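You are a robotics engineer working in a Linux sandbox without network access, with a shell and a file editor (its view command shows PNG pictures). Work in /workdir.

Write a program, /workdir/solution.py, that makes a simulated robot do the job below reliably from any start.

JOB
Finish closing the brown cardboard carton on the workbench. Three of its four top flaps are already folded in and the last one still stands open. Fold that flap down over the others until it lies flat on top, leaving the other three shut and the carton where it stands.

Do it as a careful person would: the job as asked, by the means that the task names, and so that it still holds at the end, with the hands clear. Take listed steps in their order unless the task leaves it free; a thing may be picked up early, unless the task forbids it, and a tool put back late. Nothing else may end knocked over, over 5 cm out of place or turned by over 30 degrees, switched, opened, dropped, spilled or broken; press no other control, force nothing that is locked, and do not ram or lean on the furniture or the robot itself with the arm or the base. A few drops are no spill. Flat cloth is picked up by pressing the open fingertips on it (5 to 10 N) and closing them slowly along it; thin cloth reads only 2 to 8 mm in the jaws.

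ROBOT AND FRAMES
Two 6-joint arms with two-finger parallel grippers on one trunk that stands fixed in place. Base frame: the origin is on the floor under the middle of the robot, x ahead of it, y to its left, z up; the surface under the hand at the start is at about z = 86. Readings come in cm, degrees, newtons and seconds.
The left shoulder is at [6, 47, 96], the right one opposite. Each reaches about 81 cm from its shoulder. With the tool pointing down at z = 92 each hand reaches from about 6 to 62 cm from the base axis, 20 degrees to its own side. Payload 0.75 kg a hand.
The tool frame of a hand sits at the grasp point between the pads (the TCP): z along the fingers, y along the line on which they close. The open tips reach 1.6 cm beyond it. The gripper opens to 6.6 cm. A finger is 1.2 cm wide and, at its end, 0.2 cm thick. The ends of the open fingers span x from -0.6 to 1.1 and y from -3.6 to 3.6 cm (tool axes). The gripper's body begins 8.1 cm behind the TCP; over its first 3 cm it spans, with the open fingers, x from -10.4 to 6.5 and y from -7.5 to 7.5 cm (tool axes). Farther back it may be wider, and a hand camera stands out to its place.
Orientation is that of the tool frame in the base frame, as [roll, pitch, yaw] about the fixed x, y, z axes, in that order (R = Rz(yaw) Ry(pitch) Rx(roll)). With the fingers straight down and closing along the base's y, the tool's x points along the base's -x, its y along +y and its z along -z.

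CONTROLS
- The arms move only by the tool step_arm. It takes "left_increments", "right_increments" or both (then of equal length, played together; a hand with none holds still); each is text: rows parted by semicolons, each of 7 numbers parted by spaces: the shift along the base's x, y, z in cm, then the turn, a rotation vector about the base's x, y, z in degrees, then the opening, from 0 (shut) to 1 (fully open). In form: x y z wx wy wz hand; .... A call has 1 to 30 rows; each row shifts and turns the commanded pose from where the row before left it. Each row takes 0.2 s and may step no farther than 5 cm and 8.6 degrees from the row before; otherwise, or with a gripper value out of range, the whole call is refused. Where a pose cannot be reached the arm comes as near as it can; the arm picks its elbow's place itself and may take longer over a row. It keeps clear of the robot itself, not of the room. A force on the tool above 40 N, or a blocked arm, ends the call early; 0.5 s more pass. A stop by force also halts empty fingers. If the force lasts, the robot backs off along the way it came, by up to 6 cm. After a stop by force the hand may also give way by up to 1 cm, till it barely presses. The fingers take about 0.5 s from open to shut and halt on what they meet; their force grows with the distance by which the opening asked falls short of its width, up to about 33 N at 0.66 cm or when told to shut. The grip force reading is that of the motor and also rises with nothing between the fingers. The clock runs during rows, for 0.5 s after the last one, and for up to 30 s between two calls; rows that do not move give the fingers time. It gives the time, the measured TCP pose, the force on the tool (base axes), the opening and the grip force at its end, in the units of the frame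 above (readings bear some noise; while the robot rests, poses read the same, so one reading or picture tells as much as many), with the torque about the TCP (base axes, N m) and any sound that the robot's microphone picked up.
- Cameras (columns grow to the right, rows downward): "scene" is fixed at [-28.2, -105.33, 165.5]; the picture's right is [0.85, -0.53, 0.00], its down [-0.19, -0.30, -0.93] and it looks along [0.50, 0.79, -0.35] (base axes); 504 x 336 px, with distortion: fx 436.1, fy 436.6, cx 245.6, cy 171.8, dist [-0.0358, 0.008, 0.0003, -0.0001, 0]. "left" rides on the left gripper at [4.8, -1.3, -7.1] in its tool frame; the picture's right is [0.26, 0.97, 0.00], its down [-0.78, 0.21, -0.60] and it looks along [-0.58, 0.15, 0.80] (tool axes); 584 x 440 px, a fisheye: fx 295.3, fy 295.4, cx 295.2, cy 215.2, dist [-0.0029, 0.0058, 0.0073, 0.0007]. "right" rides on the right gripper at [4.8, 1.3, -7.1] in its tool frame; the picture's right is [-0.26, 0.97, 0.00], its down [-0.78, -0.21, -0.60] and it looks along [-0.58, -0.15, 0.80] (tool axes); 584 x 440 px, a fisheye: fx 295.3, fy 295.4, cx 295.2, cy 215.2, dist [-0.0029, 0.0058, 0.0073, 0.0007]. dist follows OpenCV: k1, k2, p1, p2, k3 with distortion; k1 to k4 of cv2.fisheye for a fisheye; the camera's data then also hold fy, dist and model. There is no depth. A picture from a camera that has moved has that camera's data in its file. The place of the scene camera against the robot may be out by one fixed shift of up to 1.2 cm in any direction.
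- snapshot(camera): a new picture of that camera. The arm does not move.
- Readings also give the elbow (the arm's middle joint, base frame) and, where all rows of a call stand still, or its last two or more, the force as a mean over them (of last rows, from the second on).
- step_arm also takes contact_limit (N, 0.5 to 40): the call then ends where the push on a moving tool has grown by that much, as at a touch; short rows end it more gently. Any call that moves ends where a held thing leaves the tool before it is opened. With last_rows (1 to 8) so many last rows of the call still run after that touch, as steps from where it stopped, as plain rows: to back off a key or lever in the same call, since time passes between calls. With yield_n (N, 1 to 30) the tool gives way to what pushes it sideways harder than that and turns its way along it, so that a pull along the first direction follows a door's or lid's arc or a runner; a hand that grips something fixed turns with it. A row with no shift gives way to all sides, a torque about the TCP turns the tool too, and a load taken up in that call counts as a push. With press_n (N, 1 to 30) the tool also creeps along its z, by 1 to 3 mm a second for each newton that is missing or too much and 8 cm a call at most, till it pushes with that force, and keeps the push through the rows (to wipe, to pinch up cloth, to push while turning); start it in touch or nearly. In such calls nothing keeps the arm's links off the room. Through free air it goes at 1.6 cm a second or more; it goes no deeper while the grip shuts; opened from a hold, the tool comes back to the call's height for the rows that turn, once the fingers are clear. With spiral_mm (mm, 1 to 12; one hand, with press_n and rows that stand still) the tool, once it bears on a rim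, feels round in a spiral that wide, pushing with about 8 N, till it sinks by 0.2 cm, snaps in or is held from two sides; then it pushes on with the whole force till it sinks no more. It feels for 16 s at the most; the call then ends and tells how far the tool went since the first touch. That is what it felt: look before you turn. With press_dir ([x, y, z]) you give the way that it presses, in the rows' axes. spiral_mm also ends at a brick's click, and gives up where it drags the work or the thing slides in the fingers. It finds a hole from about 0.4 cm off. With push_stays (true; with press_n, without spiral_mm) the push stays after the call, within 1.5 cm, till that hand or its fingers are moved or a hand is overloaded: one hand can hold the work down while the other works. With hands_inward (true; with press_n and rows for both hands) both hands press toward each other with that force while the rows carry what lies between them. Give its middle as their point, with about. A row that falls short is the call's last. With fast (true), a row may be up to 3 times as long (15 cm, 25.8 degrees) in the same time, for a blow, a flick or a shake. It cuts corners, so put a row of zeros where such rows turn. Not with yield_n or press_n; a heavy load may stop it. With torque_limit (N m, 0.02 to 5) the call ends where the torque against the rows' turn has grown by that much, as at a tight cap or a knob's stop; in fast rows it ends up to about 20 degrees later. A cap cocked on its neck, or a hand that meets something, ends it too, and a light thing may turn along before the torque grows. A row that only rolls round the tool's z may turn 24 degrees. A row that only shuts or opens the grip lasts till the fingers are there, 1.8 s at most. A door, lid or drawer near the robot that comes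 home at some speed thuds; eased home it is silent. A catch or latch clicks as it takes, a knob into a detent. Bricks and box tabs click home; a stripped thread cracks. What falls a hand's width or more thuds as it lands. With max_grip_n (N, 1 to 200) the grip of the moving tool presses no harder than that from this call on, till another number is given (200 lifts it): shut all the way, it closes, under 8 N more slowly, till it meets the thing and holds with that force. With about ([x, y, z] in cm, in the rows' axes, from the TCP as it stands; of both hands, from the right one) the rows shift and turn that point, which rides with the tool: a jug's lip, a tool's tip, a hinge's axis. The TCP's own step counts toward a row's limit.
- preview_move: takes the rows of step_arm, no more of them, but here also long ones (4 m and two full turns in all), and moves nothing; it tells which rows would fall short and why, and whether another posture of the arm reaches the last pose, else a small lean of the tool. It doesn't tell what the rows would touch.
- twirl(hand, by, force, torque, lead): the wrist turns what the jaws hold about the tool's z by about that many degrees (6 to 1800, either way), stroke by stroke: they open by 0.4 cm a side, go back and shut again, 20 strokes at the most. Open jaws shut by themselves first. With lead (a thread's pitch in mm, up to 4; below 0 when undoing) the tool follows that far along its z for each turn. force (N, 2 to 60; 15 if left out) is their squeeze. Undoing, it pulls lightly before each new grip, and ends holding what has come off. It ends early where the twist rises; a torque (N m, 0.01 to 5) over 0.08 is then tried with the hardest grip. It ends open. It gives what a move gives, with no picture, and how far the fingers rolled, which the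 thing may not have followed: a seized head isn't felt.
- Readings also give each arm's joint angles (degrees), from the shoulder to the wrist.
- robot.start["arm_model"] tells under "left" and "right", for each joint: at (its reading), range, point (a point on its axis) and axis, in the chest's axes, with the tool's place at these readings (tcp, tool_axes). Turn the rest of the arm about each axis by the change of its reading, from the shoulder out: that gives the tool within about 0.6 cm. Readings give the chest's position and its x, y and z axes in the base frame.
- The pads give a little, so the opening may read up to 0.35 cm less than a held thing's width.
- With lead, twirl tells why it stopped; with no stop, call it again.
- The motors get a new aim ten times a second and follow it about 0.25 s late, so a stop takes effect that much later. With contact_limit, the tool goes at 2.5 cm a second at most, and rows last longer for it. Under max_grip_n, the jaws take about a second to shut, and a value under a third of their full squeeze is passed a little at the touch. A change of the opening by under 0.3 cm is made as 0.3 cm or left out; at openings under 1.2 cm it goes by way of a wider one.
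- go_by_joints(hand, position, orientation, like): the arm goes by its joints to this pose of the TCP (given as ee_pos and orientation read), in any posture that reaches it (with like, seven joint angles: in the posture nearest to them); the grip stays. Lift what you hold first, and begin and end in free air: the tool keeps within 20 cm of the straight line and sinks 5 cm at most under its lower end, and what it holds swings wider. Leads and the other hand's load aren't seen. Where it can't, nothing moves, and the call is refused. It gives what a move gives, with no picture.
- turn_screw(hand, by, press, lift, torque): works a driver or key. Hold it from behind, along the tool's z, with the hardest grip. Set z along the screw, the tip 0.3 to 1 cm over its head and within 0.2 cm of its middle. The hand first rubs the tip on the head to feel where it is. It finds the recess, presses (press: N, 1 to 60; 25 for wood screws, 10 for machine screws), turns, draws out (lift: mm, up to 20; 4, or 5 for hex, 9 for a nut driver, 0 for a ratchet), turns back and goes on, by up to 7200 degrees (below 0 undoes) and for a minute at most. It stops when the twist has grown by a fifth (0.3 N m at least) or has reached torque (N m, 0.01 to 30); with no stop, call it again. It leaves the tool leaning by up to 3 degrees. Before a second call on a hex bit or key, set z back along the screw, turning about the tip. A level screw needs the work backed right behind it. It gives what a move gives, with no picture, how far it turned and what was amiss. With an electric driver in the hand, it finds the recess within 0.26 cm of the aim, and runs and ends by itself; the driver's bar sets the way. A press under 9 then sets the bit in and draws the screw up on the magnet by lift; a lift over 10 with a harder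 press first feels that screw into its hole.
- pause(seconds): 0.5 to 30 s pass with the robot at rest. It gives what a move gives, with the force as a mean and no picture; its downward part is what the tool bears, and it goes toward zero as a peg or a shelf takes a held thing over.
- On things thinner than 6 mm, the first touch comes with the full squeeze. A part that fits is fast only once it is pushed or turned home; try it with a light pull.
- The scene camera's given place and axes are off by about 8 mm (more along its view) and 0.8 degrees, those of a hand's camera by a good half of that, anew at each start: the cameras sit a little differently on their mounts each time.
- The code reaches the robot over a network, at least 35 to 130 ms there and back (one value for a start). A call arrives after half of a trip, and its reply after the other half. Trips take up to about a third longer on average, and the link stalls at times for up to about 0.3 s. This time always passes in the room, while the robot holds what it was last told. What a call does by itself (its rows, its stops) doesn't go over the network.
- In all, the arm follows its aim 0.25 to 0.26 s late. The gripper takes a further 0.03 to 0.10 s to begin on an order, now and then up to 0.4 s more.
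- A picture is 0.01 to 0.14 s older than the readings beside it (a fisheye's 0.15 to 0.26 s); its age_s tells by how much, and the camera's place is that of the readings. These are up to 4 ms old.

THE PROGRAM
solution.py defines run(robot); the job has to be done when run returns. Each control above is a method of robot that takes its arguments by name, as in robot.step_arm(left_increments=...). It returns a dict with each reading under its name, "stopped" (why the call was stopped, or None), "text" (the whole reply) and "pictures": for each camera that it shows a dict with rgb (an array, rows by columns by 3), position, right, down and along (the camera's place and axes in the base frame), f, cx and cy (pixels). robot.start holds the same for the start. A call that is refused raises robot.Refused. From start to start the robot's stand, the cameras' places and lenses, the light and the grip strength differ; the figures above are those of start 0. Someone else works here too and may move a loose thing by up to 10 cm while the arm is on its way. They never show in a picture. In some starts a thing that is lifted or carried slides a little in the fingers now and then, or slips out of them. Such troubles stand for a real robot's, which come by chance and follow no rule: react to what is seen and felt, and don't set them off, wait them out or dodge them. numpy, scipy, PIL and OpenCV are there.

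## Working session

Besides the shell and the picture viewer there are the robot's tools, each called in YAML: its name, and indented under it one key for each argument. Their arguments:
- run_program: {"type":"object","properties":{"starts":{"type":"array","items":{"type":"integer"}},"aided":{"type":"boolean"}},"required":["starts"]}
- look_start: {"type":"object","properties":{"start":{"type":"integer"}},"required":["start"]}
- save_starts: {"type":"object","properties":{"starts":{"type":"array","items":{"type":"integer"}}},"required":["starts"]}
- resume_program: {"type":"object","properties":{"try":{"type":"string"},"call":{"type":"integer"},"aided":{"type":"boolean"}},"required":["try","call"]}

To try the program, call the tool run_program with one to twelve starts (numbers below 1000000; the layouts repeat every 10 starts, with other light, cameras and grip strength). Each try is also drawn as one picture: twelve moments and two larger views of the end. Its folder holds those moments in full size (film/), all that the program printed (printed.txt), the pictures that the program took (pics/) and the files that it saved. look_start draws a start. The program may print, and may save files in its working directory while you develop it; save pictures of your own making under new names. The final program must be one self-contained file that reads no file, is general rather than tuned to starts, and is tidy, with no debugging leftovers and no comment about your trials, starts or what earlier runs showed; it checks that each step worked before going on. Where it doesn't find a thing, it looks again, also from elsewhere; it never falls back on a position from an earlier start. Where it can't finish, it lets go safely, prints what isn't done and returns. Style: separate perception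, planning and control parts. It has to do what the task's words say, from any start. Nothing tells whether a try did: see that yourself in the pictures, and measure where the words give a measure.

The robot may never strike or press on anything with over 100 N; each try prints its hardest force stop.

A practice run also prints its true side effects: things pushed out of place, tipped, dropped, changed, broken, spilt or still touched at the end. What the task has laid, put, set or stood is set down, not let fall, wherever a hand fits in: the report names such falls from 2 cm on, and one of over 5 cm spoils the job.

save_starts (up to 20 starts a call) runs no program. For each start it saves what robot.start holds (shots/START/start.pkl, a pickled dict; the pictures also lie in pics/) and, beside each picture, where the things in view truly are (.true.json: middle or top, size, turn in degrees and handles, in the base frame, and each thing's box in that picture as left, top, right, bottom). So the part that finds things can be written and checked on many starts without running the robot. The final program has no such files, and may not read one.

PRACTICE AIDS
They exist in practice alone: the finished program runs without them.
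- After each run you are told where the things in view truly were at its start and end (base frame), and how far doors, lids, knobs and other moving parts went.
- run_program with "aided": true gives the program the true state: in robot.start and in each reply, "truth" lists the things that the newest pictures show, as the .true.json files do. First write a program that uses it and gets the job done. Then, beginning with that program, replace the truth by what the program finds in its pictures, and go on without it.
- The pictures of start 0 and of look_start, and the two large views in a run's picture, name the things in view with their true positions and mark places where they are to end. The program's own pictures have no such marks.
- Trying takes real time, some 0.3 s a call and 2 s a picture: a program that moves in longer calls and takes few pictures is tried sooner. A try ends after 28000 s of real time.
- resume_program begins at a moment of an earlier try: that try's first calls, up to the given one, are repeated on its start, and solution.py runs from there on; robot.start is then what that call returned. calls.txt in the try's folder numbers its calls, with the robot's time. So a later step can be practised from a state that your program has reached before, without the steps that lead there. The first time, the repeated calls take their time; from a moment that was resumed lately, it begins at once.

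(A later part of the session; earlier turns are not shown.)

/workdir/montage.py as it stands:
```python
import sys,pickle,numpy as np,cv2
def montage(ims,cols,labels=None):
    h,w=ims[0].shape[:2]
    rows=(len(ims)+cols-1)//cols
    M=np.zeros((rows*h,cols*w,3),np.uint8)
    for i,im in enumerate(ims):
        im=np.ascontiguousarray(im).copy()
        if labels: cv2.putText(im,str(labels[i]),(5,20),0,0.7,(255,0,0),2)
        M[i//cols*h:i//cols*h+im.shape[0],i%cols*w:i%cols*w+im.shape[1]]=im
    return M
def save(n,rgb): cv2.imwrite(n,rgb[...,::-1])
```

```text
truly, at the start (base frame, cm): front carton flap middle [39.0, -3.4, 111.6], turned to 100.0 degrees (shut 0.0, open 255.0); back carton flap middle [39.0, -27.6, 104.2], turned to -0.0 degrees (shut 0.0, open 255.0); pliers middle [28.3, 47.7, 86.8], turned -70.0 degrees; right carton flap middle [29.4, -20.0, 104.2], turned to -0.0 degrees (shut 0.0, open 255.0); purple idler wheel bearing middle [30.0, 33.0, 88.6], slid to 0.0 (shut 0.0, open 0.7); idler wheel middle [30.0, 33.0, 87.1], turned -180.0 degrees; printed spacer middle [30.0, -62.0, 86.9], turned -180.0 degrees; wire brush middle [29.0, 68.0, 88.0], turned -80.0 degrees; sample spool middle [42.5, 62.0, 88.1], turned -70.0 degrees; left carton flap middle [48.6, -20.0, 104.2], turned to -0.0 degrees (shut 0.0, open 255.0); yellow idler wheel bearing middle [30.0, 25.0, 88.6], slid to 0.0 (shut 0.0, open 0.7); mini printer home button middle [54.2, 44.1, 90.5], slid to -0.0 (shut 0.0, open 0.3); black damper foot rubber cap middle [52.0, -43.0, 88.6], slid to -0.0 (shut 0.0, open 0.7); mini printer load button middle [54.2, 40.7, 90.5], slid to -0.0 (shut 0.0, open 0.3); grey idler wheel bearing middle [38.0, 25.0, 88.6], slid to 0.0 (shut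 0.0, open 0.7); idler wheel middle [30.0, 25.0, 87.1], turned -180.0 degrees
truly, at the end (base frame, cm): front carton flap middle [39.0, -12.4, 104.2], turned to -0.0 degrees (shut 0.0, open 255.0); back carton flap middle [39.0, -27.6, 104.2], turned to -0.0 degrees (shut 0.0, open 255.0); right carton flap middle [29.4, -20.0, 104.2], turned to -0.0 degrees (shut 0.0, open 255.0); left carton flap middle [48.6, -20.0, 104.2], turned to -0.0 degrees (shut 0.0, open 255.0); purple idler wheel bearing middle [30.0, 33.0, 88.6], slid to 0.0 (shut 0.0, open 0.7); yellow idler wheel bearing middle [30.0, 25.0, 88.6], slid to 0.0 (shut 0.0, open 0.7); idler wheel middle [30.0, 33.0, 87.1], turned -180.0 degrees; grey idler wheel bearing middle [38.0, 25.0, 88.6], slid to 0.0 (shut 0.0, open 0.7); idler wheel middle [30.0, 25.0, 87.1], turned -180.0 degrees; idler wheel middle [38.0, 25.0, 87.1], turned -180.0 degrees; open carton middle [39.0, -20.0, 95.0], turned -180.0 degrees; pliers middle [28.3, 47.7, 86.8], turned -70.0 degrees
truly, parts that move: front carton flap turns from 0 (shut) to 255 (open) degrees: 100 at the start, -0 to 100 on the way, -0 at the end; back carton flap turns from 0 (shut) to 255 (open) degrees: -0 at the start, -0 to -0 on the way, -0 at the end; right carton flap turns from 0 (shut) to 255 (open) degrees: -0 at the start, -0 to -0 on the way, -0 at the end; purple idler wheel bearing slides from 0 (shut) to 7 (open) mm: 0 at the start, 0 to 0 on the way, 0 at the end; left carton flap turns from 0 (shut) to 255 (open) degrees: -0 at the start, -0 to -0 on the way, -0 at the end; yellow idler wheel bearing slides from 0 (shut) to 7 (open) mm: 0 at the start, 0 to 0 on the way, 0 at the end; mini printer home button slides from 0 (shut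) to 3 (open) mm: -0 at the start, -0 to -0 on the way, -0 at the end; black damper foot rubber cap slides from 0 (shut) to 7 (open) mm: -0 at the start, -0 to -0 on the way, -0 at the end
view {'front': 100.0, 'open ': ([39.0, -20.0, 95.0], -180.0)}
pre {'front': 100.0, 'open ': ([39.0, -20.0, 95.0], -180.0)}
mid {'front': 43.4, 'open ': ([39.0, -20.0, 95.0], -180.0)}
ajar {'front': 6.2, 'open ': ([39.0, -20.0, 95.0], -180.0)}
32.7 None ['heard: thud']
end {'front': -0.0, 'open ': ([39.0, -20.0, 95.0], -180.0)}

start 15: the program ran to its end; ended at 37 s after 26 calls; force stops 0; side effects: none; picture: runs/006_start15/film.png
truly, at the start (base frame, cm): front carton flap middle [39.0, -3.4, 111.6], turned to 100.0 degrees (shut 0.0, open 255.0); back carton flap middle [39.0, -27.6, 104.2], turned to -0.0 degrees (shut 0.0, open 255.0); right carton flap middle [29.4, -20.0, 104.2], turned to -0.0 degrees (shut 0.0, open 255.0); pliers middle [28.3, 47.7, 86.8], turned -70.0 degrees; purple idler wheel bearing middle [30.0, 33.0, 88.6], slid to 0.0 (shut 0.0, open 0.7); idler wheel middle [30.0, 33.0, 87.1], turned -180.0 degrees; printed spacer middle [30.0, -62.0, 86.9], turned -180.0 degrees; wire brush middle [29.0, 68.0, 88.0], turned -80.0 degrees; sample spool middle [42.5, 62.0, 88.1], turned -70.0 degrees; left carton flap middle [48.6, -20.0, 104.2], turned to -0.0 degrees (shut 0.0, open 255.0); yellow idler wheel bearing middle [30.0, 25.0, 88.6], slid to 0.0 (shut 0.0, open 0.7); mini printer home button middle [54.2, 44.1, 90.5], slid to -0.0 (shut 0.0, open 0.3); black damper foot rubber cap middle [52.0, -43.0, 88.6], slid to -0.0 (shut 0.0, open 0.7); mini printer load button middle [54.2, 40.7, 90.5], slid to -0.0 (shut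 0.0, open 0.3); grey idler wheel bearing middle [38.0, 25.0, 88.6], slid to 0.0 (shut 0.0, open 0.7); idler wheel middle [30.0, 25.0, 87.1], turned -180.0 degrees
truly, at the end (base frame, cm): front carton flap middle [39.0, -12.3, 104.2], turned to -0.0 degrees (shut 0.0, open 255.0); back carton flap middle [39.0, -27.5, 104.2], turned to -0.0 degrees (shut 0.0, open 255.0); right carton flap middle [29.4, -19.9, 104.2], turned to -0.0 degrees (shut 0.0, open 255.0); left carton flap middle [48.6, -19.9, 104.2], turned to -0.0 degrees (shut 0.0, open 255.0); purple idler wheel bearing middle [30.0, 33.0, 88.6], slid to 0.0 (shut 0.0, open 0.7); yellow idler wheel bearing middle [30.0, 25.0, 88.6], slid to 0.0 (shut 0.0, open 0.7); idler wheel middle [30.0, 33.0, 87.1], turned -180.0 degrees; grey idler wheel bearing middle [38.0, 25.0, 88.6], slid to 0.0 (shut 0.0, open 0.7); idler wheel middle [30.0, 25.0, 87.1], turned -180.0 degrees; idler wheel middle [38.0, 25.0, 87.1], turned -180.0 degrees; pliers middle [28.3, 47.7, 86.8], turned -70.0 degrees
truly, parts that move: front carton flap turns from 0 (shut) to 255 (open) degrees: 100 at the start, -0 to 100 on the way, -0 at the end; back carton flap turns from 0 (shut) to 255 (open) degrees: -0 at the start, -0 to -0 on the way, -0 at the end; right carton flap turns from 0 (shut) to 255 (open) degrees: -0 at the start, -0 to -0 on the way, -0 at the end; purple idler wheel bearing slides from 0 (shut) to 7 (open) mm: 0 at the start, 0 to 0 on the way, 0 at the end; left carton flap turns from 0 (shut) to 255 (open) degrees: -0 at the start, -0 to -0 on the way, -0 at the end; yellow idler wheel bearing slides from 0 (shut) to 7 (open) mm: 0 at the start, 0 to 0 on the way, 0 at the end; mini printer home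 button slides from 0 (shut) to 3 (open) mm: -0 at the start, -0 to -0 on the way, -0 at the end; black damper foot rubber cap slides from 0 (shut) to 7 (open) mm: -0 at the start, -0 to -0 on the way, -0 at the end
view {'front': 100.0}
pre {'front': 100.0, 'open ': ([39.0, -20.0, 95.0], -180.0)}
mid {'front': 38.4, 'open ': ([39.0, -20.0, 95.0], -180.0)}
22.6 None ['heard: thud']
ajar {'front': -0.0}
end {'front': -0.0}
```

```bash
cd /workdir; python3 -c "
from montage import *
ims=[]
for s in (1,3,11,12):
    D=pickle.load(open(f'runs/006_start{s}/data.pkl','rb'))
    for tag,c in (('view','right'),('view','left'),('ajar','right'),('ajar','scene'),('end','right')):
        d=[x for x in D if x['tag']==tag][0]
        im=np.zeros((336,584,3),np.uint8);r=d['pictures'][c]['rgb'][:336];im[:r.shape[0],:r.shape[1]]=r;ims.append(im)
save('m.png',cv2.resize(montage(ims,5),None,fx=.68,fy=.68,interpolation=cv2.INTER_AREA))
"
```

```text
(no output)
```

View /workdir/m.png

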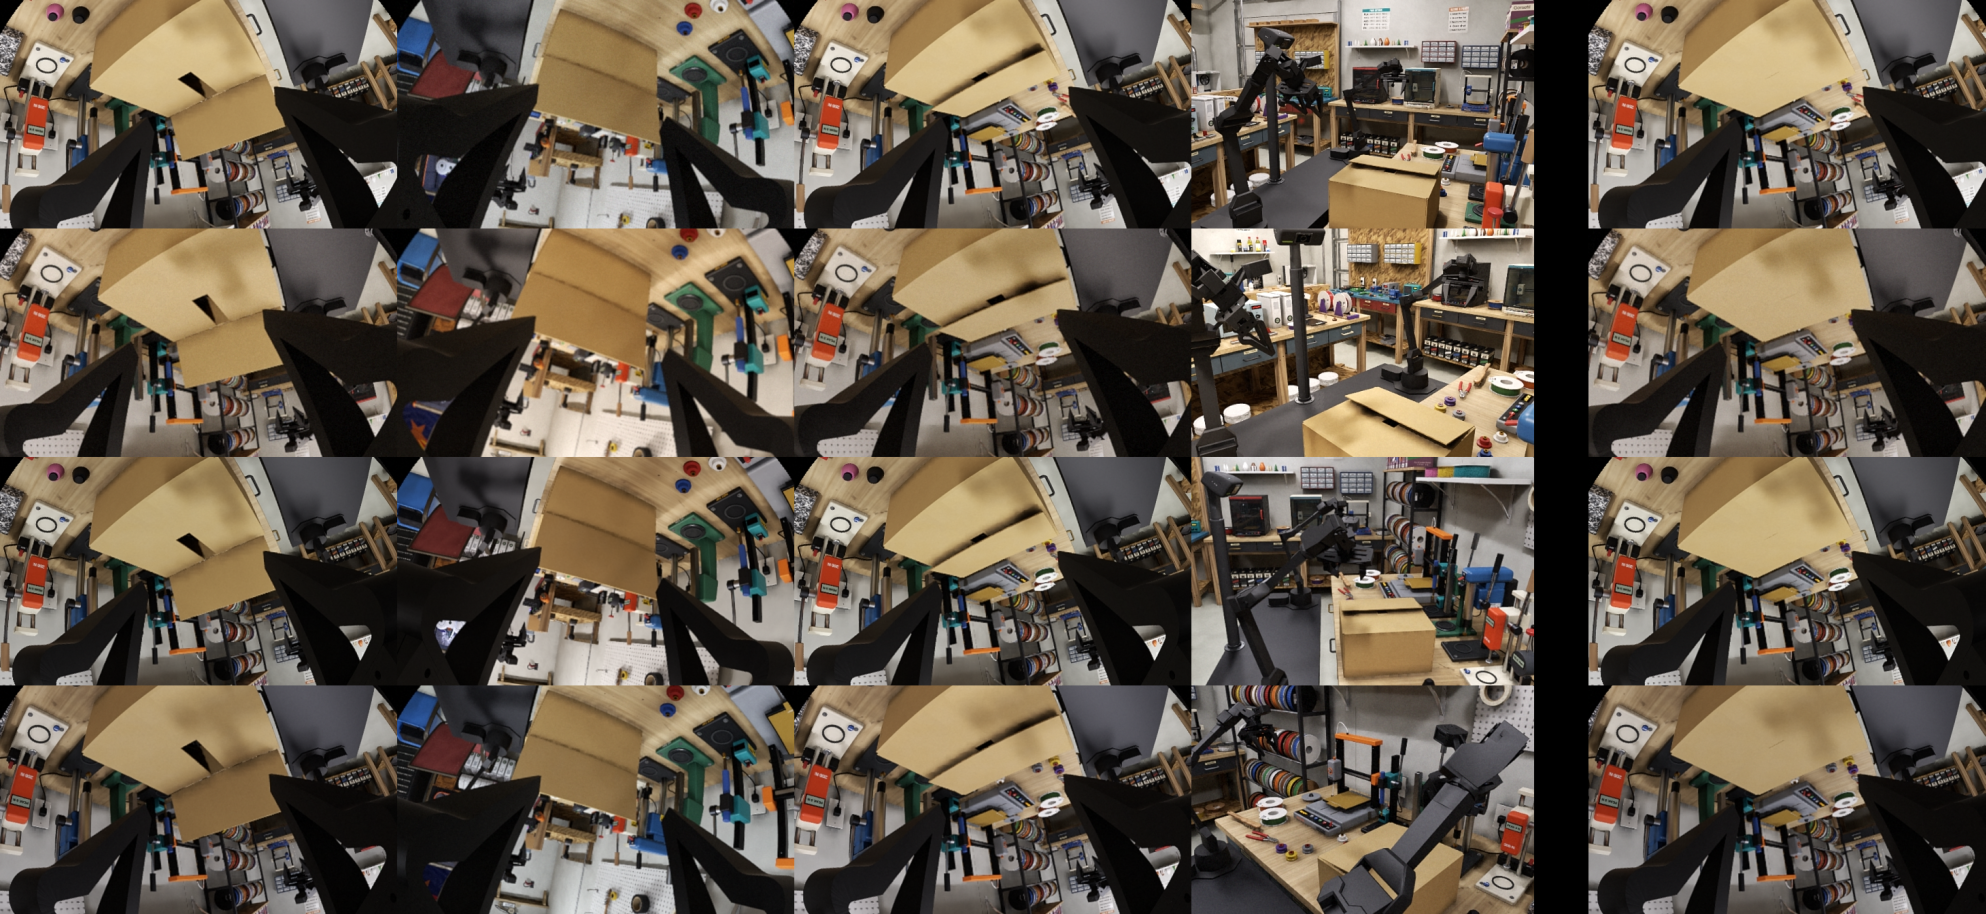

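```bash
cd /workdir; cat > dev/ds.py <<'E'
import pickle,glob,numpy as np,json
def load(pats=('runs/006_*',)):
    out=[]
    for pat in pats:
      for f in sorted(glob.glob('/workdir/'+pat+'/data.pkl')):
        for d in pickle.load(open(f,'rb')):
            fl=d['truth']['front carton flap'];a=-np.array(fl['axis']);inw=np.cross(a,[0,0,1.])
            c=np.array(fl['pivot'])+15.2*inw
            d['pose']=np.array([c[0],c[1],np.degrees(np.arctan2(-inw[1],-inw[0])),fl['now']])
            d['name']=f.split('/')[-2]+':'+d['tag'];out.append(d)
    return out
def starts():
    out=[]
    for i in range(20):
        s=pickle.load(open(f'/workdir/shots/{i}/start.pkl','rb'))
        fl=[t for t in json.load(open(f'/workdir/shots/{i}/pics/000_scene.true.json'))['things'] if t['name']=='front carton flap'][0]
        out.append(dict(name=f'shot{i}',tag='start',pictures=s['pictures'],pose=np.array([fl['pivot'][0],fl['pivot'][1]-15.2,90,100])))
    return out
E
cat > t2.py <<'E'
import sys;sys.path.insert(0,'dev')
from ds import *;from montage import *
np.set_printoptions(precision=2,suppress=True)
def proj(p,X):
    d=np.array(X,float)-p['position'];x,y,z=d@p['right'],d@p['down'],d@p['along'];k=p['dist']
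    if p['model']=='fisheye':
        r=np.hypot(x,y);t=np.arctan2(r,z);s=t*(1+k[0]*t**2+k[1]*t**4+k[2]*t**6+k[3]*t**8)/r
    else:
        r2=(x*x+y*y)/z**2;s=(1+k[0]*r2+k[1]*r2**2)/z
    return int(p['cx']+p['f']*x*s),int(p['cy']+p['fy']*y*s)
def col(p,X):
    u,v=proj(p,X)
    if not(3<u<p['rgb'].shape[1]-3 and 3<v<p['rgb'].shape[0]-3): return ' '*22
    c=np.median(p['rgb'][v-3:v+4,u-3:u+4].reshape(-1,3),0)+1
    return f'{c[1]:4.0f} {np.log(c[0]/c[2]):5.2f} {np.log(c[0]/c[1])/max(.01,np.log(c[0]/c[2])):5.2f} |     '[:22]
for cam in ('scene','right','left'):
  print(cam,'  top / flap / wall / bench  (G, ln R/B, ln(R/G)/ln(R/B))')
  for d in load():
    if d['tag']!='view':continue
    p=d['pictures'][cam];x,y=d['pose'][:2]
    print(col(p,(x+8,y,104)),col(p,(x,y+16.5,112)),col(p,(x,y-15 if cam!='left' else y+15,99)),col(p,{'scene':(x-3,y+34,86),'right':(x+12,y-30,86),'left':(x+3,y+24,86)}[cam]))
E
python3 t2.py
```

```text
scene   top / flap / wall / bench  (G, ln R/B, ln(R/G)/ln(R/B))
 185  0.39  0.28 |      134  0.60  0.32 |      117  0.70  0.33 |       94 -0.06 -1.07 |    
 188  0.47  0.31 |      141  0.70  0.31 |      130  0.77  0.33 |      194  0.42  0.30 |    
 209  0.40  0.30 |      153  0.65  0.31 |       30  0.13  1.00 |      154  0.46  0.36 |    
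 190  0.44  0.28 |      135  0.69  0.33 |      126  0.76  0.35 |      194  0.44  0.29 |    
  89 -0.04  2.22 |      103  0.73  0.37 |       94  0.79  0.36 |      112  0.52  0.43 |    
 216  0.39  0.27 |      177  0.58  0.27 |       93  0.68  0.30 |      179  0.40  0.31 |    
 202  0.33  0.36 |      162  0.52  0.34 |                             194  0.35  0.37 |    
 203  0.46  0.30 |      173  0.66  0.29 |                             195  0.49  0.28 |    
 170  0.45  0.23 |      126  0.68  0.28 |                             169  0.46  0.23 |    
 207  0.37  0.25 |      175  0.57  0.25 |                             201  0.39  0.24 |    
 212  0.43  0.32 |      161  0.66  0.34 |                             210  0.44  0.32 |    
 201  0.34  0.27 |      151  0.57  0.30 |                             161  0.46  0.30 |    
right   top / flap / wall / bench  (G, ln R/B, ln(R/G)/ln(R/B))
 207  0.37  0.25 |      153  0.59  0.28 |      132  0.64  0.31 |                           
 187  0.44  0.28 |      141  0.69  0.30 |      127  0.74  0.33 |                           
 169  0.45  0.29 |      128  0.67  0.30 |      110  0.74  0.33 |                           
 167  0.48  0.26 |      127  0.70  0.30 |      107  0.76  0.32 |                           
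 151  0.50  0.31 |      101  0.72  0.35 |                                                  
 216  0.33  0.26 |      185  0.50  0.26 |                                                  
 187  0.25  0.29 |      151  0.44  0.30 |                                                  
 175  0.47  0.32 |      145  0.67  0.30 |      133  0.75  0.31 |                           
 176  0.44  0.26 |      133  0.64  0.28 |                                                  
 235  0.35  0.25 |      193  0.56  0.27 |      177  0.65  0.28 |                           
 180  0.34  0.25 |      136  0.58  0.29 |      124  0.64  0.31 |                           
 203  0.34  0.29 |      158  0.58  0.32 |                                                  
left   top / flap / wall / bench  (G, ln R/B, ln(R/G)/ln(R/B))
 110  0.69  0.31 |      112  0.68  0.31 |      124  0.66  0.30 |      142  0.44  0.31 |    
 113  0.71  0.33 |      112  0.71  0.32 |      122  0.72  0.31 |      134  0.53  0.33 |    
 121  0.70  0.34 |      124  0.69  0.34 |      133  0.69  0.31 |      154  0.45  0.35 |    
  96  0.82  0.37 |       96  0.82  0.37 |      103  0.84  0.36 |      113  0.63  0.39 |    
 113  0.68  0.34 |      114  0.69  0.33 |      129  0.66  0.30 |      149  0.45  0.33 |    
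 144  0.67  0.30 |      146  0.65  0.31 |      157  0.64  0.30 |      193  0.35  0.32 |    
 107  0.55  0.31 |      107  0.56  0.32 |      120  0.53  0.28 |      140  0.29  0.33 |    
 118  0.89  0.33 |      122  0.88  0.34 |      132  0.85  0.32 |      157  0.58  0.35 |    
 111  0.76  0.37 |      113  0.75  0.36 |      123  0.75  0.36 |      154  0.48  0.39 |    
 138  0.72  0.31 |      139  0.72  0.30 |      130  0.76  0.31 |      151  0.55  0.36 |    
  99  0.69  0.35 |       99  0.69  0.35 |      109  0.69  0.33 |      122  0.47  0.35 |    
 129  0.64  0.37 |      136  0.62  0.35 |      146  0.60  0.34 |      181  0.32  0.39 |    
```

```bash
cd /workdir; cat > t3.py <<'E'
import sys;sys.path.insert(0,'dev')
from ds import *;from montage import *
exec(open('t2.py').read().split('def col')[0].split('np.set_print')[1].split('\n',1)[1])
def edges(pose):
    x,y,az,th=pose;o=np.array([np.cos(np.radians(az)),np.sin(np.radians(az)),0]);a=np.array([o[1],-o[0],0]);z=np.array([0,0,1.])
    P=lambda i,j,k:np.array([x,y,0])+i*a+j*o+k*z
    E=[];A,B,H=17.2,15.2,104.2
    c=[(A,B),(A,-B),(-A,-B),(-A,B)]
    for i in range(4):
        E+=[(P(*c[i],H),P(*c[i-1],H)),(P(*c[i],H),P(*c[i],86)),(P(*c[i],86),P(*c[i-1],86))]
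    u=15*(-o*np.cos(np.radians(th))+z*np.sin(np.radians(th)))
    E+=[(P(A,B,H),P(A,B,H)+u),(P(-A,B,H),P(-A,B,H)+u),(P(A,B,H)+u,P(-A,B,H)+u)]
    E+=[(P(2,0,H),P(2,B,H)),(P(-2,0,H),P(-2,B,H)),(P(2,0,H),P(-2,0,H))]
    return E
ims=[]
for d in [d for d in load() if d['tag']=='view'][2:6]:
  for cam in ('scene','right','left'):
    p=d['pictures'][cam];im=np.zeros((336,584,3),np.uint8);r=p['rgb'][:336];im[:r.shape[0],:r.shape[1]]=r
    for a,b in edges(d['pose']):
        for t in np.linspace(0,1,20): cv2.circle(im,proj(p,a+t*(b-a)),1,(0,0,255),-1)
    ims.append(im)
save('m.png',montage(ims,3))
E
python3 t3.py
```

```text
(no output)
```

View /workdir/m.png

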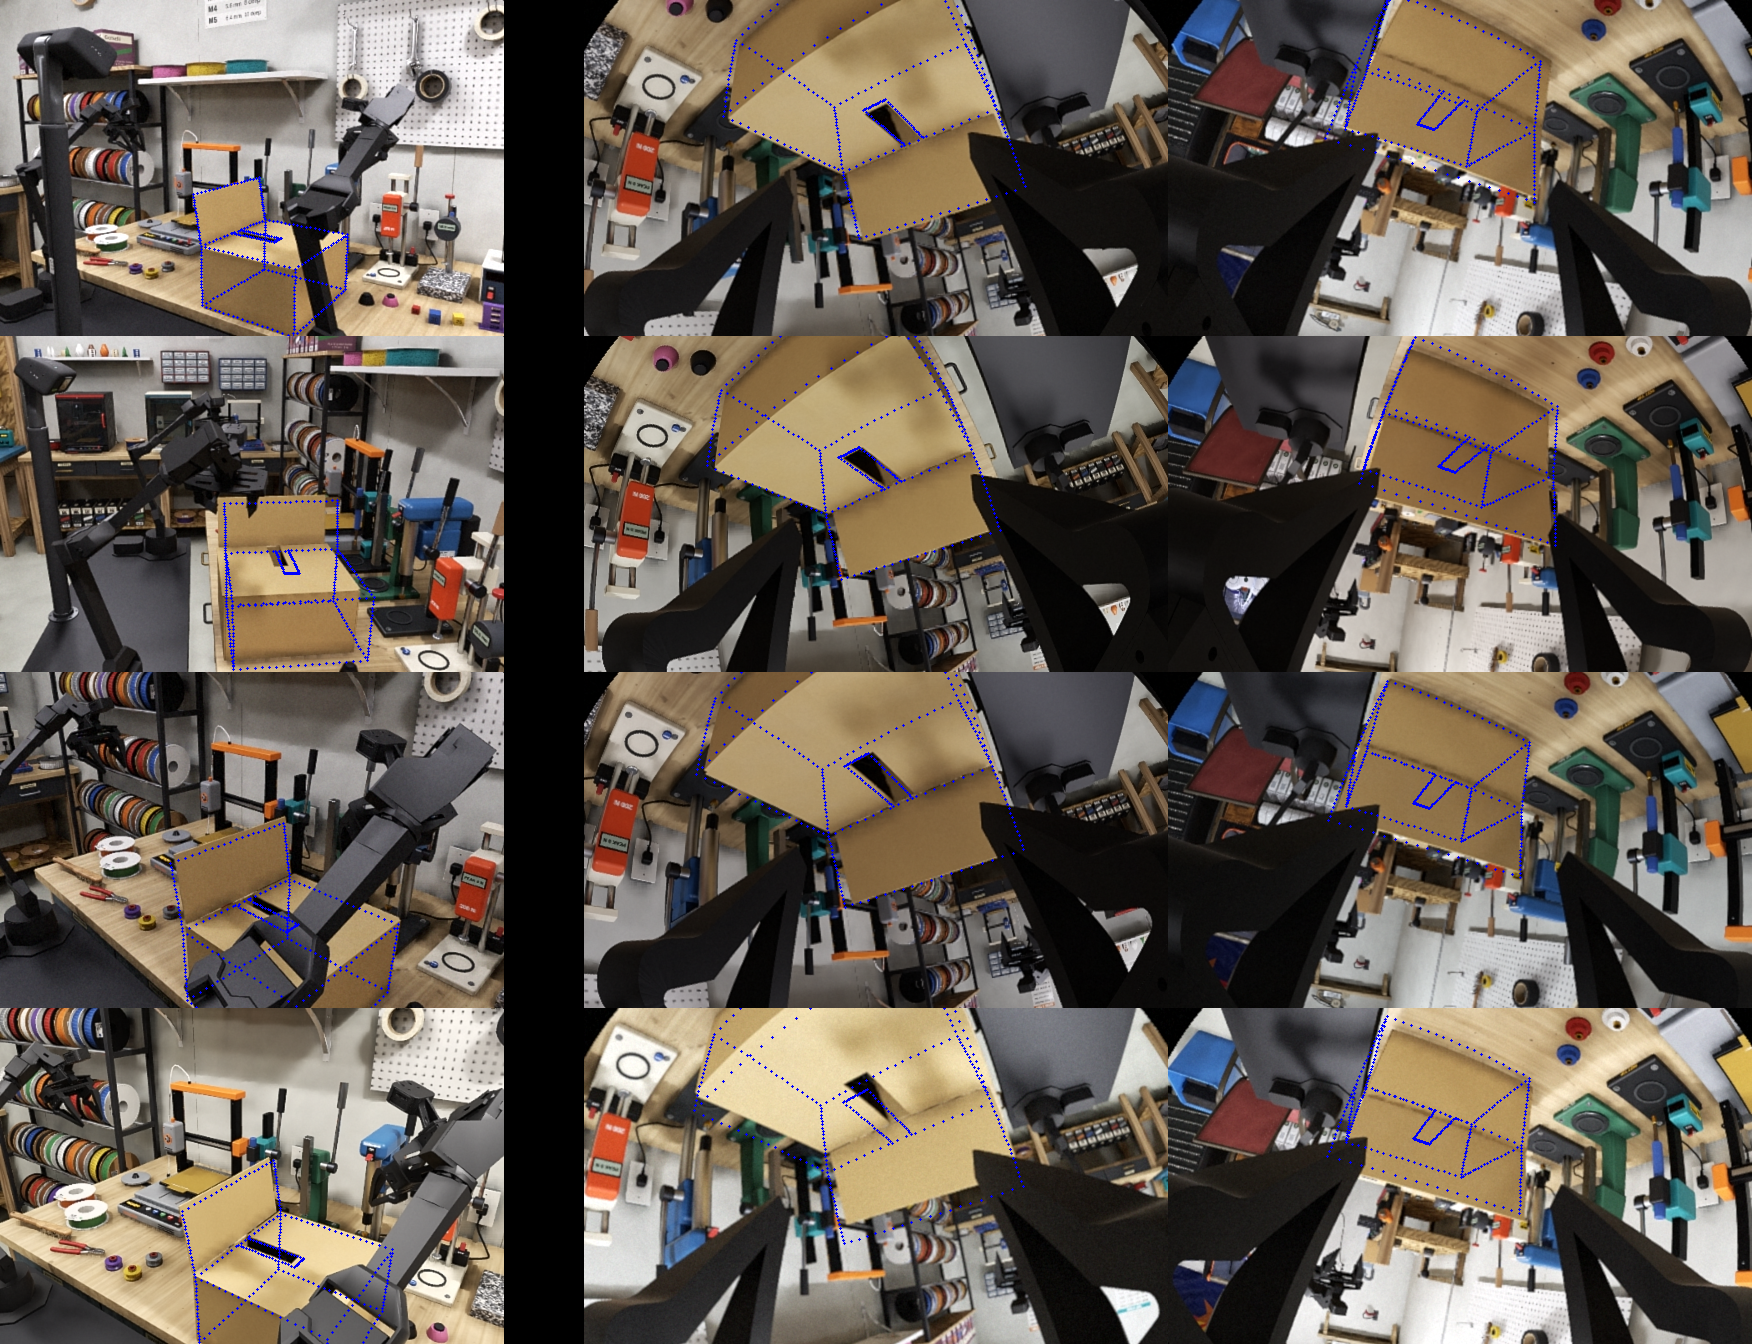

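```bash
cd /workdir; cat > dev/part1.py <<'E'
"""Fold the last open top flap of a cardboard carton flat.

Perception fits a model of the carton to the pictures of all three cameras.
Planning lays an arc for the shut fingertips about the flap's hinge.
Control follows the arc in stages, feels the flap home and checks the result.
Lengths are in cm and angles in degrees, in the robot's base frame.
"""
from dataclasses import dataclass, replace
from itertools import product

import cv2
import numpy as np
from scipy.spatial.transform import Rotation

UP = np.array([0.0, 0.0, 1.0])
BENCH_Z = 86.0


def heading(azimuth):
    """Level unit vector at this angle from the base's x."""
    return np.array([np.cos(np.radians(azimuth)), np.sin(np.radians(azimuth)), 0.0])


def azimuth_of(vector):
    return np.degrees(np.arctan2(vector[1], vector[0]))


def wrapped(angle):
    return (angle + 180.0) % 360.0 - 180.0


def ramp(value, zero, one):
    return np.clip((value - zero) / (one - zero), 0.0, 1.0)


@dataclass(frozen=True)
class Carton:
    """A box whose last flap is hinged on the rim that faces the azimuth `yaw`.

    `angle` is the flap's opening (0 is flat), `length` runs along the hinge and
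    `width` across it. The sizes given here are nominal; the fit refines them.
    """
    x: float
    y: float
    yaw: float
    angle: float
    length: float = 34.0
    width: float = 30.0
    height: float = 18.0

    @property
    def outward(self):
        return heading(self.yaw)

    @property
    def along(self):
        return heading(self.yaw - 90.0)

    @property
    def top(self):
        return np.array([self.x, self.y, BENCH_Z + self.height])

    @property
    def hinge(self):
        return self.top + self.outward * self.width / 2

    @property
    def flap_length(self):
        return self.width / 2

    def flap_axes(self, angle):
        """Direction from the hinge to the free edge, and the outer face's normal."""
        cos, sin = np.cos(np.radians(angle)), np.sin(np.radians(angle))
        return UP * sin - self.outward * cos, UP * cos + self.outward * sin


# ---------------------------------------------------------------- perception

PARAMETERS = ("x", "y", "yaw", "angle", "length", "width", "height")
PARAMETER_SPREAD = np.array([20.0, 20.0, 30.0, 30.0, 0.7, 0.7, 0.7])
SCENE_CAMERA_SPREAD = np.array([0.7, 0.7, 0.7, 0.8, 0.8, 0.8])
HAND_CAMERA_SPREAD = np.array([2.5, 2.5, 2.5, 0.6, 0.6, 0.6])
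NO_OFFSET = np.zeros(6)
EDGE_NOISE_PX = 3.0
GRID_STEP = 1.5
SEARCH_X = np.arange(15.0, 75.0, GRID_STEP)
SEARCH_Y = np.arange(-54.0, 55.0, GRID_STEP)
SEARCH_YAWS = np.arange(-180.0, 180.0, 7.5)
SEARCH_ANGLES = (0.0, 20.0, 40.0, 60.0, 80.0, 100.0, 120.0, 140.0)


class View:
    """One picture: its camera model and the maps that the fit works on."""

    def __init__(self, picture):
        self.picture = picture
        self.position = np.array(picture["position"], float)
        self.axes = np.array([picture[axis] for axis in ("right", "down", "along")], float)
        self.fisheye = picture.get("model") == "fisheye"
        self.spread = HAND_CAMERA_SPREAD if self.fisheye else SCENE_CAMERA_SPREAD
        rgb = cv2.GaussianBlur(np.asarray(picture["rgb"], np.float32), (0, 0), 1.0)
        red, green, blue = np.log(rgb + 8.0).transpose(2, 0, 1)
        warmth = red - blue
        hue = (red - green) / np.maximum(warmth, 0.05)
        self.light = (red + green + blue) / 3
        self.colour = np.dstack([self.light, warmth, 2 * (red - green)])
        self.card = (ramp(warmth, 0.10, 0.20) * ramp(warmth, 1.25, 1.05) * ramp(hue, 0.0, 0.12)
                     * ramp(hue, 0.55, 0.45) * ramp(rgb[..., 0], 35.0, 60.0))
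        slope = np.hypot(*np.gradient(self.light))
        self.plain = self.card * ramp(cv2.blur(slope, (3, 3)), 0.05, 0.02)

    def project(self, points, offset=NO_OFFSET):
        """Pixels of points; `offset` corrects the camera by a turn and a shift."""
        turn = Rotation.from_rotvec(offset[:3], degrees=True).as_matrix()
        local = (points - self.position - offset[3:]) @ (turn @ self.axes).T
        radius = np.maximum(np.hypot(local[..., 0], local[..., 1]), 1e-9)
        angle = np.minimum(np.arctan2(radius, local[..., 2]), 1.35)
        dist = self.picture["dist"]
        ideal, terms = (angle, dist[:4]) if self.fisheye else (np.tan(angle), dist[:2])
        bent = ideal * (1 + sum(k * ideal ** (2 * i + 2) for i, k in enumerate(terms)))
        focal = [self.picture["f"], self.picture.get("fy", self.picture["f"])]
        centre = [self.picture["cx"], self.picture["cy"]]
        return centre + focal * local[..., :2] * (bent / radius)[..., None]

    def contains(self, pixels):
        rows, columns = self.light.shape
        return np.all((pixels >= 2) & (pixels <= [columns - 3, rows - 3]), axis=-1)

    @staticmethod
    def sample(image, pixels):
        """Values of an image at a two-dimensional array of pixels."""
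        return cv2.remap(image, pixels.astype(np.float32), None, cv2.INTER_LINEAR,
                         borderMode=cv2.BORDER_REPLICATE)

    def edge_strength(self, pixels, normals):
        """How clearly cardboard ends at these pixels, going along the normals (0 to 1)."""
        step = (self.sample(self.colour, pixels + 1.25 * normals)
                - self.sample(self.colour, pixels - 1.25 * normals))
        contrast = np.sum(step ** 2, axis=-1)
        return contrast / (contrast + 0.08 ** 2) * self.sample(self.card, pixels - 3 * normals)


def faces(carton):
    """The model's rectangles as (middle, half side, other half side); the flap comes last."""
    along, outward = carton.along * carton.length / 2, carton.outward * carton.width / 2
    rise = UP * carton.height / 2
    middle = carton.top - rise
    flap = carton.flap_axes(carton.angle)[0] * carton.flap_length / 2
    return [(carton.top, along, outward),
            (middle + outward, rise, along), (middle - outward, along, rise),
            (middle + along, outward, rise), (middle - along, rise, outward),
            (carton.hinge + flap + 0.1 * UP, flap, along)]


def border(middle, first, second, count):
    """Points round a rectangle, and the unit vectors that lead from them into it."""
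    spread = np.linspace(-0.88, 0.88, count)[:, None]
    sides = [(first, second), (-first, second), (second, first), (-second, first)]
    points = [middle + across + spread * run for across, run in sides]
    inward = [np.tile(-across / np.linalg.norm(across), (count, 1)) for across, _ in sides]
    return np.vstack(points), np.vstack(inward)


def outline(carton):
    """Points on the model's edges, the way to the card beside each, and that card's normal."""
    parts = [(*border(*face, 10), np.cross(face[1], face[2])) for face in faces(carton)]
    half_gap = max(carton.length / 2 - carton.flap_length, 0.5)
    half_slot = carton.outward * carton.flap_length / 2
    slot, into_slot = border(carton.hinge - half_slot, carton.along * half_gap, half_slot, 5)
    parts.insert(0, (slot, -into_slot, UP))
    points, to_card, normals = zip(*parts)
    normals = [np.tile(normal / np.linalg.norm(normal), (len(part), 1))
               for part, normal in zip(points, normals)]
    on_flap = np.arange(sum(map(len, points))) >= sum(map(len, points[:-1]))
    return np.vstack(points), np.vstack(to_card), np.vstack(normals), on_flap


def behind_flap(carton, points, eye):
    """Which points the flap hides from an eye."""
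    middle, first, second = faces(carton)[-1]
    normal = np.cross(first, second)
    rays = eye - points
    share = ((middle - points) @ normal) / (rays @ normal + 1e-9)
    hit = points + share[:, None] * rays - middle
    return ((share > 0) & (share < 1) & (np.abs(hit @ first) < first @ first)
            & (np.abs(hit @ second) < second @ second))


def seen_edges(carton, view, offset):
    """Outline points in view: their indices, pixels and normals, which lead off the card."""
    points, to_card, normals, on_flap = outline(carton)
    rays = view.position - points
    facing = np.sum(rays * normals, axis=1) / np.linalg.norm(rays, axis=1)
    open_to_view = np.where(on_flap, np.abs(facing) > 0.1,
                            (facing > 0.1) & ~behind_flap(carton, points + to_card, view.position))
    pixels = view.project(points, offset)
    tangents = view.project(points + np.cross(normals, to_card), offset) - pixels
    across = tangents[:, ::-1] * [1, -1] / (np.linalg.norm(tangents, axis=1)[:, None] + 1e-9)
    card_side = np.sum((view.project(points + to_card, offset) - pixels) * across, axis=1)
    index = np.flatnonzero(open_to_view & view.contains(pixels))
    return index, pixels[index], (-across * np.sign(card_side)[:, None])[index]


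def nearest_edges(view, pixels, normals, reach):
    """For each pixel, the distance along its normal to the best edge, and that edge's strength."""
    steps = np.arange(-reach, reach + 0.1, 0.5)
    normals = normals[:, None]
    strength = view.edge_strength(pixels[:, None] + steps[:, None] * normals, normals)
    centred = cv2.blur(strength, (5, 1), borderType=cv2.BORDER_REPLICATE)
    best = np.argmax(centred * (1 - 0.3 * (steps / reach) ** 2), axis=1)
    return steps[best], strength[np.arange(len(best)), best]


def rough_offset(carton, view):
    """The camera turn that best lays the model's outline on the picture's edges."""
    index, pixels, normals = seen_edges(carton, view, NO_OFFSET)
    if len(index) < 15:
        return NO_OFFSET
    reach = 30 if view.fisheye else 18
    shifts = np.array(list(product(range(-reach, reach + 1, 2), repeat=2)), float)
    strength = view.edge_strength(pixels[:, None] + shifts, normals[:, None]).mean(axis=0)
    side = reach + 1
    strength = cv2.GaussianBlur(strength.reshape(side, side), (0, 0), 1.2).ravel()
    right, down = shifts[np.argmax(strength * (1 - 0.15 * np.sum(shifts ** 2, axis=1) / reach ** 2))]
    return np.array([*np.degrees(np.array([-down, right]) / view.picture["f"]), 0, 0, 0, 0])


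@dataclass(frozen=True)
class Sighting:
    """A fitted carton, with each view's camera correction and share of edges found."""
    carton: Carton
    views: list
    offsets: np.ndarray
    support: np.ndarray
    points: np.ndarray

    @property
    def score(self):
        return float(self.points @ (self.support - 0.35))


def refine(guess, views):
    """Fit the carton and each camera's error to the edges in the pictures."""
    size = len(PARAMETERS)
    prior = np.concatenate([[getattr(guess, name) for name in PARAMETERS], np.zeros(6 * len(views))])
    spread = np.concatenate([PARAMETER_SPREAD] + [view.spread for view in views])
    state = np.concatenate([prior[:size]] + [rough_offset(guess, view) for view in views])
    for reach in (10, 8, 6, 4, 3, 3):
        carton = Carton(*state[:size])
        points = outline(carton)[0]
        varied = [outline(Carton(*(state[:size] + 0.01 * unit)))[0] for unit in np.eye(size)]
        slopes, misses, weights = [], [], []
        for number, view in enumerate(views):
            own = slice(size + 6 * number, size + 6 * number + 6)
            index, pixels, normals = seen_edges(carton, view, state[own])
            if len(index) == 0:
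                continue
            moved = np.tile(pixels, (len(state), 1, 1))
            moved[:size] = view.project(np.array(varied)[:, index], state[own])
            moved[own] = [view.project(points[index], state[own] + 0.01 * unit) for unit in np.eye(6)]
            miss, strength = nearest_edges(view, pixels, normals, reach)
            slopes.append(np.sum((moved - pixels) * normals, axis=2).T / 0.01)
            misses.append(miss)
            weights.append(strength / EDGE_NOISE_PX ** 2)
        if not slopes:
            break
        slope, miss, weight = np.vstack(slopes), np.concatenate(misses), np.concatenate(weights)
        change = np.zeros(len(state))
        for _ in range(4):
            trust = weight / (1 + ((miss - slope @ change) / (0.4 * reach)) ** 2)
            change = np.linalg.solve(slope.T @ (trust[:, None] * slope) + np.diag(spread ** -2.0),
                                     slope.T @ (trust * miss) + (prior - state) / spread ** 2)
        state = state + change
        state[PARAMETERS.index("angle")] = np.clip(state[PARAMETERS.index("angle")], 0.0, 180.0)
    carton, offsets = Carton(*state[:size]), state[size:].reshape(-1, 6)
    support, counts = [], []
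    for view, offset in zip(views, offsets):
        index, pixels, normals = seen_edges(carton, view, offset)
        miss, strength = nearest_edges(view, pixels, normals, 4) if len(index) else (np.zeros(1),) * 2
        support.append(np.mean(strength * (np.abs(miss) <= 1.5)))
        counts.append(len(index))
    return Sighting(carton, views, offsets, np.array(support), np.array(counts))


def face_grid(middle, first, second, shares):
    return np.array([middle + a * first + b * second for a, b in product(shares, repeat=2)])


def guesses(views, yaws, count):
    """The most likely cartons: card in every view where the model is, and none just round it."""
    margin = 26
    xs = SEARCH_X[0] + GRID_STEP * np.arange(-margin, len(SEARCH_X) + margin)
    ys = SEARCH_Y[0] + GRID_STEP * np.arange(-margin, len(SEARCH_Y) + margin)
    zs = BENCH_Z + GRID_STEP * np.arange(28)
    cells = np.stack(np.meshgrid(zs, xs, ys, indexing="ij"), axis=-1)[..., [1, 2, 0]]
    card, seen = [], []
    for view in views:
        pixels = view.project(cells.reshape(-1, len(ys), 3))
        card.append(view.sample(cv2.GaussianBlur(view.plain, (0, 0), 3.0), pixels))
        seen.append(view.contains(pixels))
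    card, seen = np.array(card), np.array(seen)
    solid = np.where(seen, card, 0.4).mean(axis=0).reshape(cells.shape[:3])
    empty = 1 - np.where(seen, card, 0.8).min(axis=0).reshape(cells.shape[:3])

    def mean_over(volume, points):
        steps = np.rint((points - [0, 0, BENCH_Z]) / GRID_STEP).astype(int) + [margin, margin, 0]
        return sum(volume[k, i:i + len(SEARCH_X), j:j + len(SEARCH_Y)] for i, j, k in steps) / len(steps)

    def face_score(face):
        rim, inward = border(*face, 5)
        clear = rim - 4 * inward
        return (mean_over(solid, face_grid(*face, (-0.85, -0.3, 0.3, 0.85))),
                mean_over(empty, clear[clear[:, 2] >= face[0][2] - 6]))

    scores = np.zeros((len(yaws), len(SEARCH_ANGLES), len(SEARCH_X), len(SEARCH_Y)))
    for i, yaw in enumerate(yaws):
        top, *walls, _ = faces(Carton(0.0, 0.0, yaw, 0.0))
        body = sum(face_score(top)) + np.mean(
            [mean_over(solid, face_grid(*wall, (-0.7, 0.0, 0.7))) for wall in walls], axis=0)
        for j, angle in enumerate(SEARCH_ANGLES):
            scores[i, j] = body + 0.5 * sum(face_score(faces(Carton(0.0, 0.0, yaw, angle))[-1]))
    found = []
    for _ in range(count):
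        i, j, row, column = np.unravel_index(np.argmax(scores), scores.shape)
        found.append(Carton(SEARCH_X[row], SEARCH_Y[column], yaws[i], SEARCH_ANGLES[j]))
        scores[np.ix_(np.abs(wrapped(yaws - yaws[i])) < 12,
                      np.abs(np.array(SEARCH_ANGLES) - SEARCH_ANGLES[j]) < 30,
                      np.abs(SEARCH_X - SEARCH_X[row]) < 5,
                      np.abs(SEARCH_Y - SEARCH_Y[column]) < 5)] = -np.inf
    return found
E
cat > t4.py <<'E'
import sys,time;sys.path.insert(0,'dev')
from ds import *;from part1 import *
np.set_printoptions(precision=2,suppress=True,linewidth=200)
tags=sys.argv[1].split(',')
for d in starts()+load():
    if d['tag'] not in tags: continue
    t=time.time()
    views=[View(p) for p in d['pictures'].values()]
    yaws=SEARCH_YAWS if d['tag'] in('view','start') else np.arange(45,136,7.5)
    G=guesses(views,yaws,10);t1=time.time()
    S=[refine(g,views) for g in G]
    o=np.argsort([-s.score for s in S]);b=S[o[0]];c=b.carton
    E=lambda c:np.array([c.x,c.y,c.yaw,c.angle])-d['pose']
    ok=lambda c:np.hypot(*E(c)[:2])<3 and abs(E(c)[2])<6 and abs(E(c)[3])<10
    bad=[s.score for s in S if not ok(s.carton)]
    print(d['name'][4:],'OK ' if ok(c) else 'BAD','g0',E(G[0]).round(0),'err',E(c).round(1),np.round([c.length,c.width,c.height],1),b.support,'%.0f/%.0f'%(b.score,max(bad+[-99])),''.join('+' if ok(s.carton) else '.' for s in S),'%.1f %.1f'%(t1-t,time.time()-t1))
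E
python3 t4.py view,start
```

```text
0 BAD g0 [  -6.  -16. -232.  -80.] err [   9.    60.9 -170.3 -100. ] [33.8 29.8 18.7] [0.5  0.   0.15] 0/0 .......... 0.4 0.9
1 BAD g0 [ -11.   45. -150.   20.] err [ -10.8   48.9 -164.5   31.9] [34.8 30.5 17.4] [0.45 0.   0.2 ] 1/1 .......... 0.3 0.7
2 BAD g0 [  -3.   35. -188.  -60.] err [  -1.3   31.3 -181.5  -24.2] [34.3 30.4 18. ] [0.59 0.25 0.09] 8/8 .......... 0.3 0.8
3 BAD g0 [ -15.   46. -142.   20.] err [ -19.8   46.1 -154.   -86.2] [34.1 30.1 18.5] [0.3  0.   0.63] 1/1 .......... 0.3 0.8
4 BAD g0 [ -16.   50. -150.   20.] err [  -8.9   38.2 -149.8  -17.6] [33.7 30.3 17.4] [0.44 0.   0.14] -5/-5 .......... 0.3 0.8
5 BAD g0 [ -14.   41. -150.  -60.] err [ -16.3   48.  -155.2   17.2] [34.1 30.2 18.1] [0.38 0.   0.57] 6/6 .......... 0.3 0.7
6 BAD g0 [ -15.   46. -150.   20.] err [-15.9  46.9  30.3 -93.1] [34.6 30.1 18.8] [0.37 0.   0.12] -3/-3 .......... 0.3 0.7
7 BAD g0 [ -24.   58. -142.   40.] err [ -25.7   59.2 -143.2 -100. ] [34.4 30.  18.5] [0.34 0.   0.28] -4/-4 .......... 0.3 0.8
8 BAD g0 [ -16.   40. -142.   20.] err [  -9.7   30.9 -162.5  -63.9] [33.7 30.  17.6] [0.46 0.09 0.23] 3/3 .......... 0.3 0.8
9 BAD g0 [  3.  14. -90. -40.] err [ -9.2 -37.4 -59.8 -79.6] [33.6 30.  17.8] [0.43 0.28 0.  ] 1/1 .......... 0.3 0.9
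10 BAD g0 [  10.   20. -232.    0.] err [  9.9  19.6 -46.8 -22.6] [33.9 30.1 17.7] [0.5  0.29 0.07] 3/3 .......... 0.3 1.0
11 BAD g0 [  -4.  -24. -172. -100.] err [  -2.4  -18.7 -178.6 -100. ] [35.  29.3 17.8] [0.65 0.33 0.  ] 23/23 .......... 0.3 0.8
12 BAD g0 [   0.  -34. -262.  -60.] err [   6.1   32.  -186.6  -27.2] [33.7 30.1 17.7] [0.55 0.05 0.2 ] 10/10 .......... 0.3 0.9
13 BAD g0 [  -9.   26. -248.  -20.] err [ -18.6   42.4 -133.7   27.6] [33.7 30.  18.1] [0.3  0.   0.36] -5/-5 .......... 0.3 0.8
14 BAD g0 [ -18.   57. -150.  -60.] err [ -20.    54.5 -150.9  -93.9] [34.  30.  18.2] [0.33 0.   0.25] -5/-5 .......... 0.3 0.8
15 BAD g0 [  16.   24. -240.  -40.] err [  7.   19.9 -40.3 -84. ] [34.1 30.2 18. ] [0.37 0.13 0.22] -11/-11 .......... 0.3 0.9
16 BAD g0 [  34.   56. -172.  -80.] err [  32.7   65.5 -218.6   28.5] [34.  29.9 18.1] [0.47 0.   0.24] -4/-4 .......... 0.3 0.9
17 BAD g0 [ -12.   26. -142.  -40.] err [ -11.7   26.1 -147.5  -48.3] [34.  30.1 17.8] [0.3  0.41 0.25] -5/-5 .......... 0.3 0.9
18 BAD g0 [  -3.  -34. -248.  -60.] err [   0.9  -35.9 -182.7  -97.2] [33.9 30.3 18.6] [0.41 0.4  0.  ] 9/9 .......... 0.3 0.8
19 BAD g0 [ -18.   57. -188.  -60.] err [ -21.9   60.2 -144.4  -92.5] [34.2 29.9 18.1] [0.39 0.   0.22] 1/1 .......... 0.3 0.8
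start0:view OK  g0 [  0.   0. -98. -80.] err [ 0.1  0.3 -0.4 -4.4] [33.8 30.1 17.8] [0.64 0.84 0.87] 148/96 ..+....+.+ 0.3 1.0
start1:view BAD g0 [-0. -6.  8. 20.] err [-0.7 -3.3  1.  -1.8] [34.1 30.6 18.3] [0.95 0.51 0.78] 144/144 .......... 0.2 0.9
start10:view OK  g0 [ 2.  0.  0. 40.] err [ 0.2 -0.2 -0.6  0.5] [34.  30.2 18. ] [0.84 0.83 0.81] 175/128 .++....... 0.3 1.0
start11:view OK  g0 [  -0.    9. -270.  -20.] err [-1.1  1.1  0.3 -0.6] [34.1 30.2 17.9] [0.85 0.86 0.72] 160/119 .+.+...... 0.3 1.1
start12:view BAD g0 [   2.   24.  -90. -100.] err [  -0.    27.9 -179.1  -27.3] [33.9 29.8 18.7] [0.47 0.55 0.45] 43/43 .......... 0.3 1.1
start15:view BAD g0 [   2.   11. -270.  -40.] err [   1.8   26.2 -186.8  -46.2] [34.2 29.3 18.2] [0.38 0.4  0.43] 16/16 .......... 0.3 1.1
start2:view OK  g0 [ 0. -2.  0. 20.] err [-0.5 -0.2 -0.9 -2.5] [34.1 30.4 17.6] [0.79 0.77 0.9 ] 138/57 +.+....+.. 0.3 1.0
start3:view OK  g0 [-2. -3. -8. 20.] err [ 0.1 -0.1 -1.4 -2.5] [34.2 30.6 17.5] [0.9  0.78 0.89] 152/108 +++..++... 0.3 1.0
start5:view BAD g0 [   2.   34. -210.    0.] err [   2.6   32.9 -191.1  -17.5] [33.8 31.2 18.2] [0.37 0.39 0.42] 12/12 .......... 0.3 1.0
start6:view OK  g0 [ 3.  3.  8. 20.] err [ 0.1  0.2 -0.6 -1.8] [33.9 30.1 17.8] [0.9  0.83 0.87] 159/111 ++.+..+... 0.3 1.1
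start7:view OK  g0 [ 1. -6.  0. 20.] err [-0.6 -0.3 -0.1  3.1] [34.  30.1 17.6] [0.93 0.8  0.78] 152/108 ++....+... 0.3 1.1
start8:view OK  g0 [-2. -4. -8.  0.] err [-1.8 -0.4 -2.4 -3.1] [34.2 30.5 17.7] [0.92 0.55 0.86] 128/70 +..+...... 0.3 1.0
```

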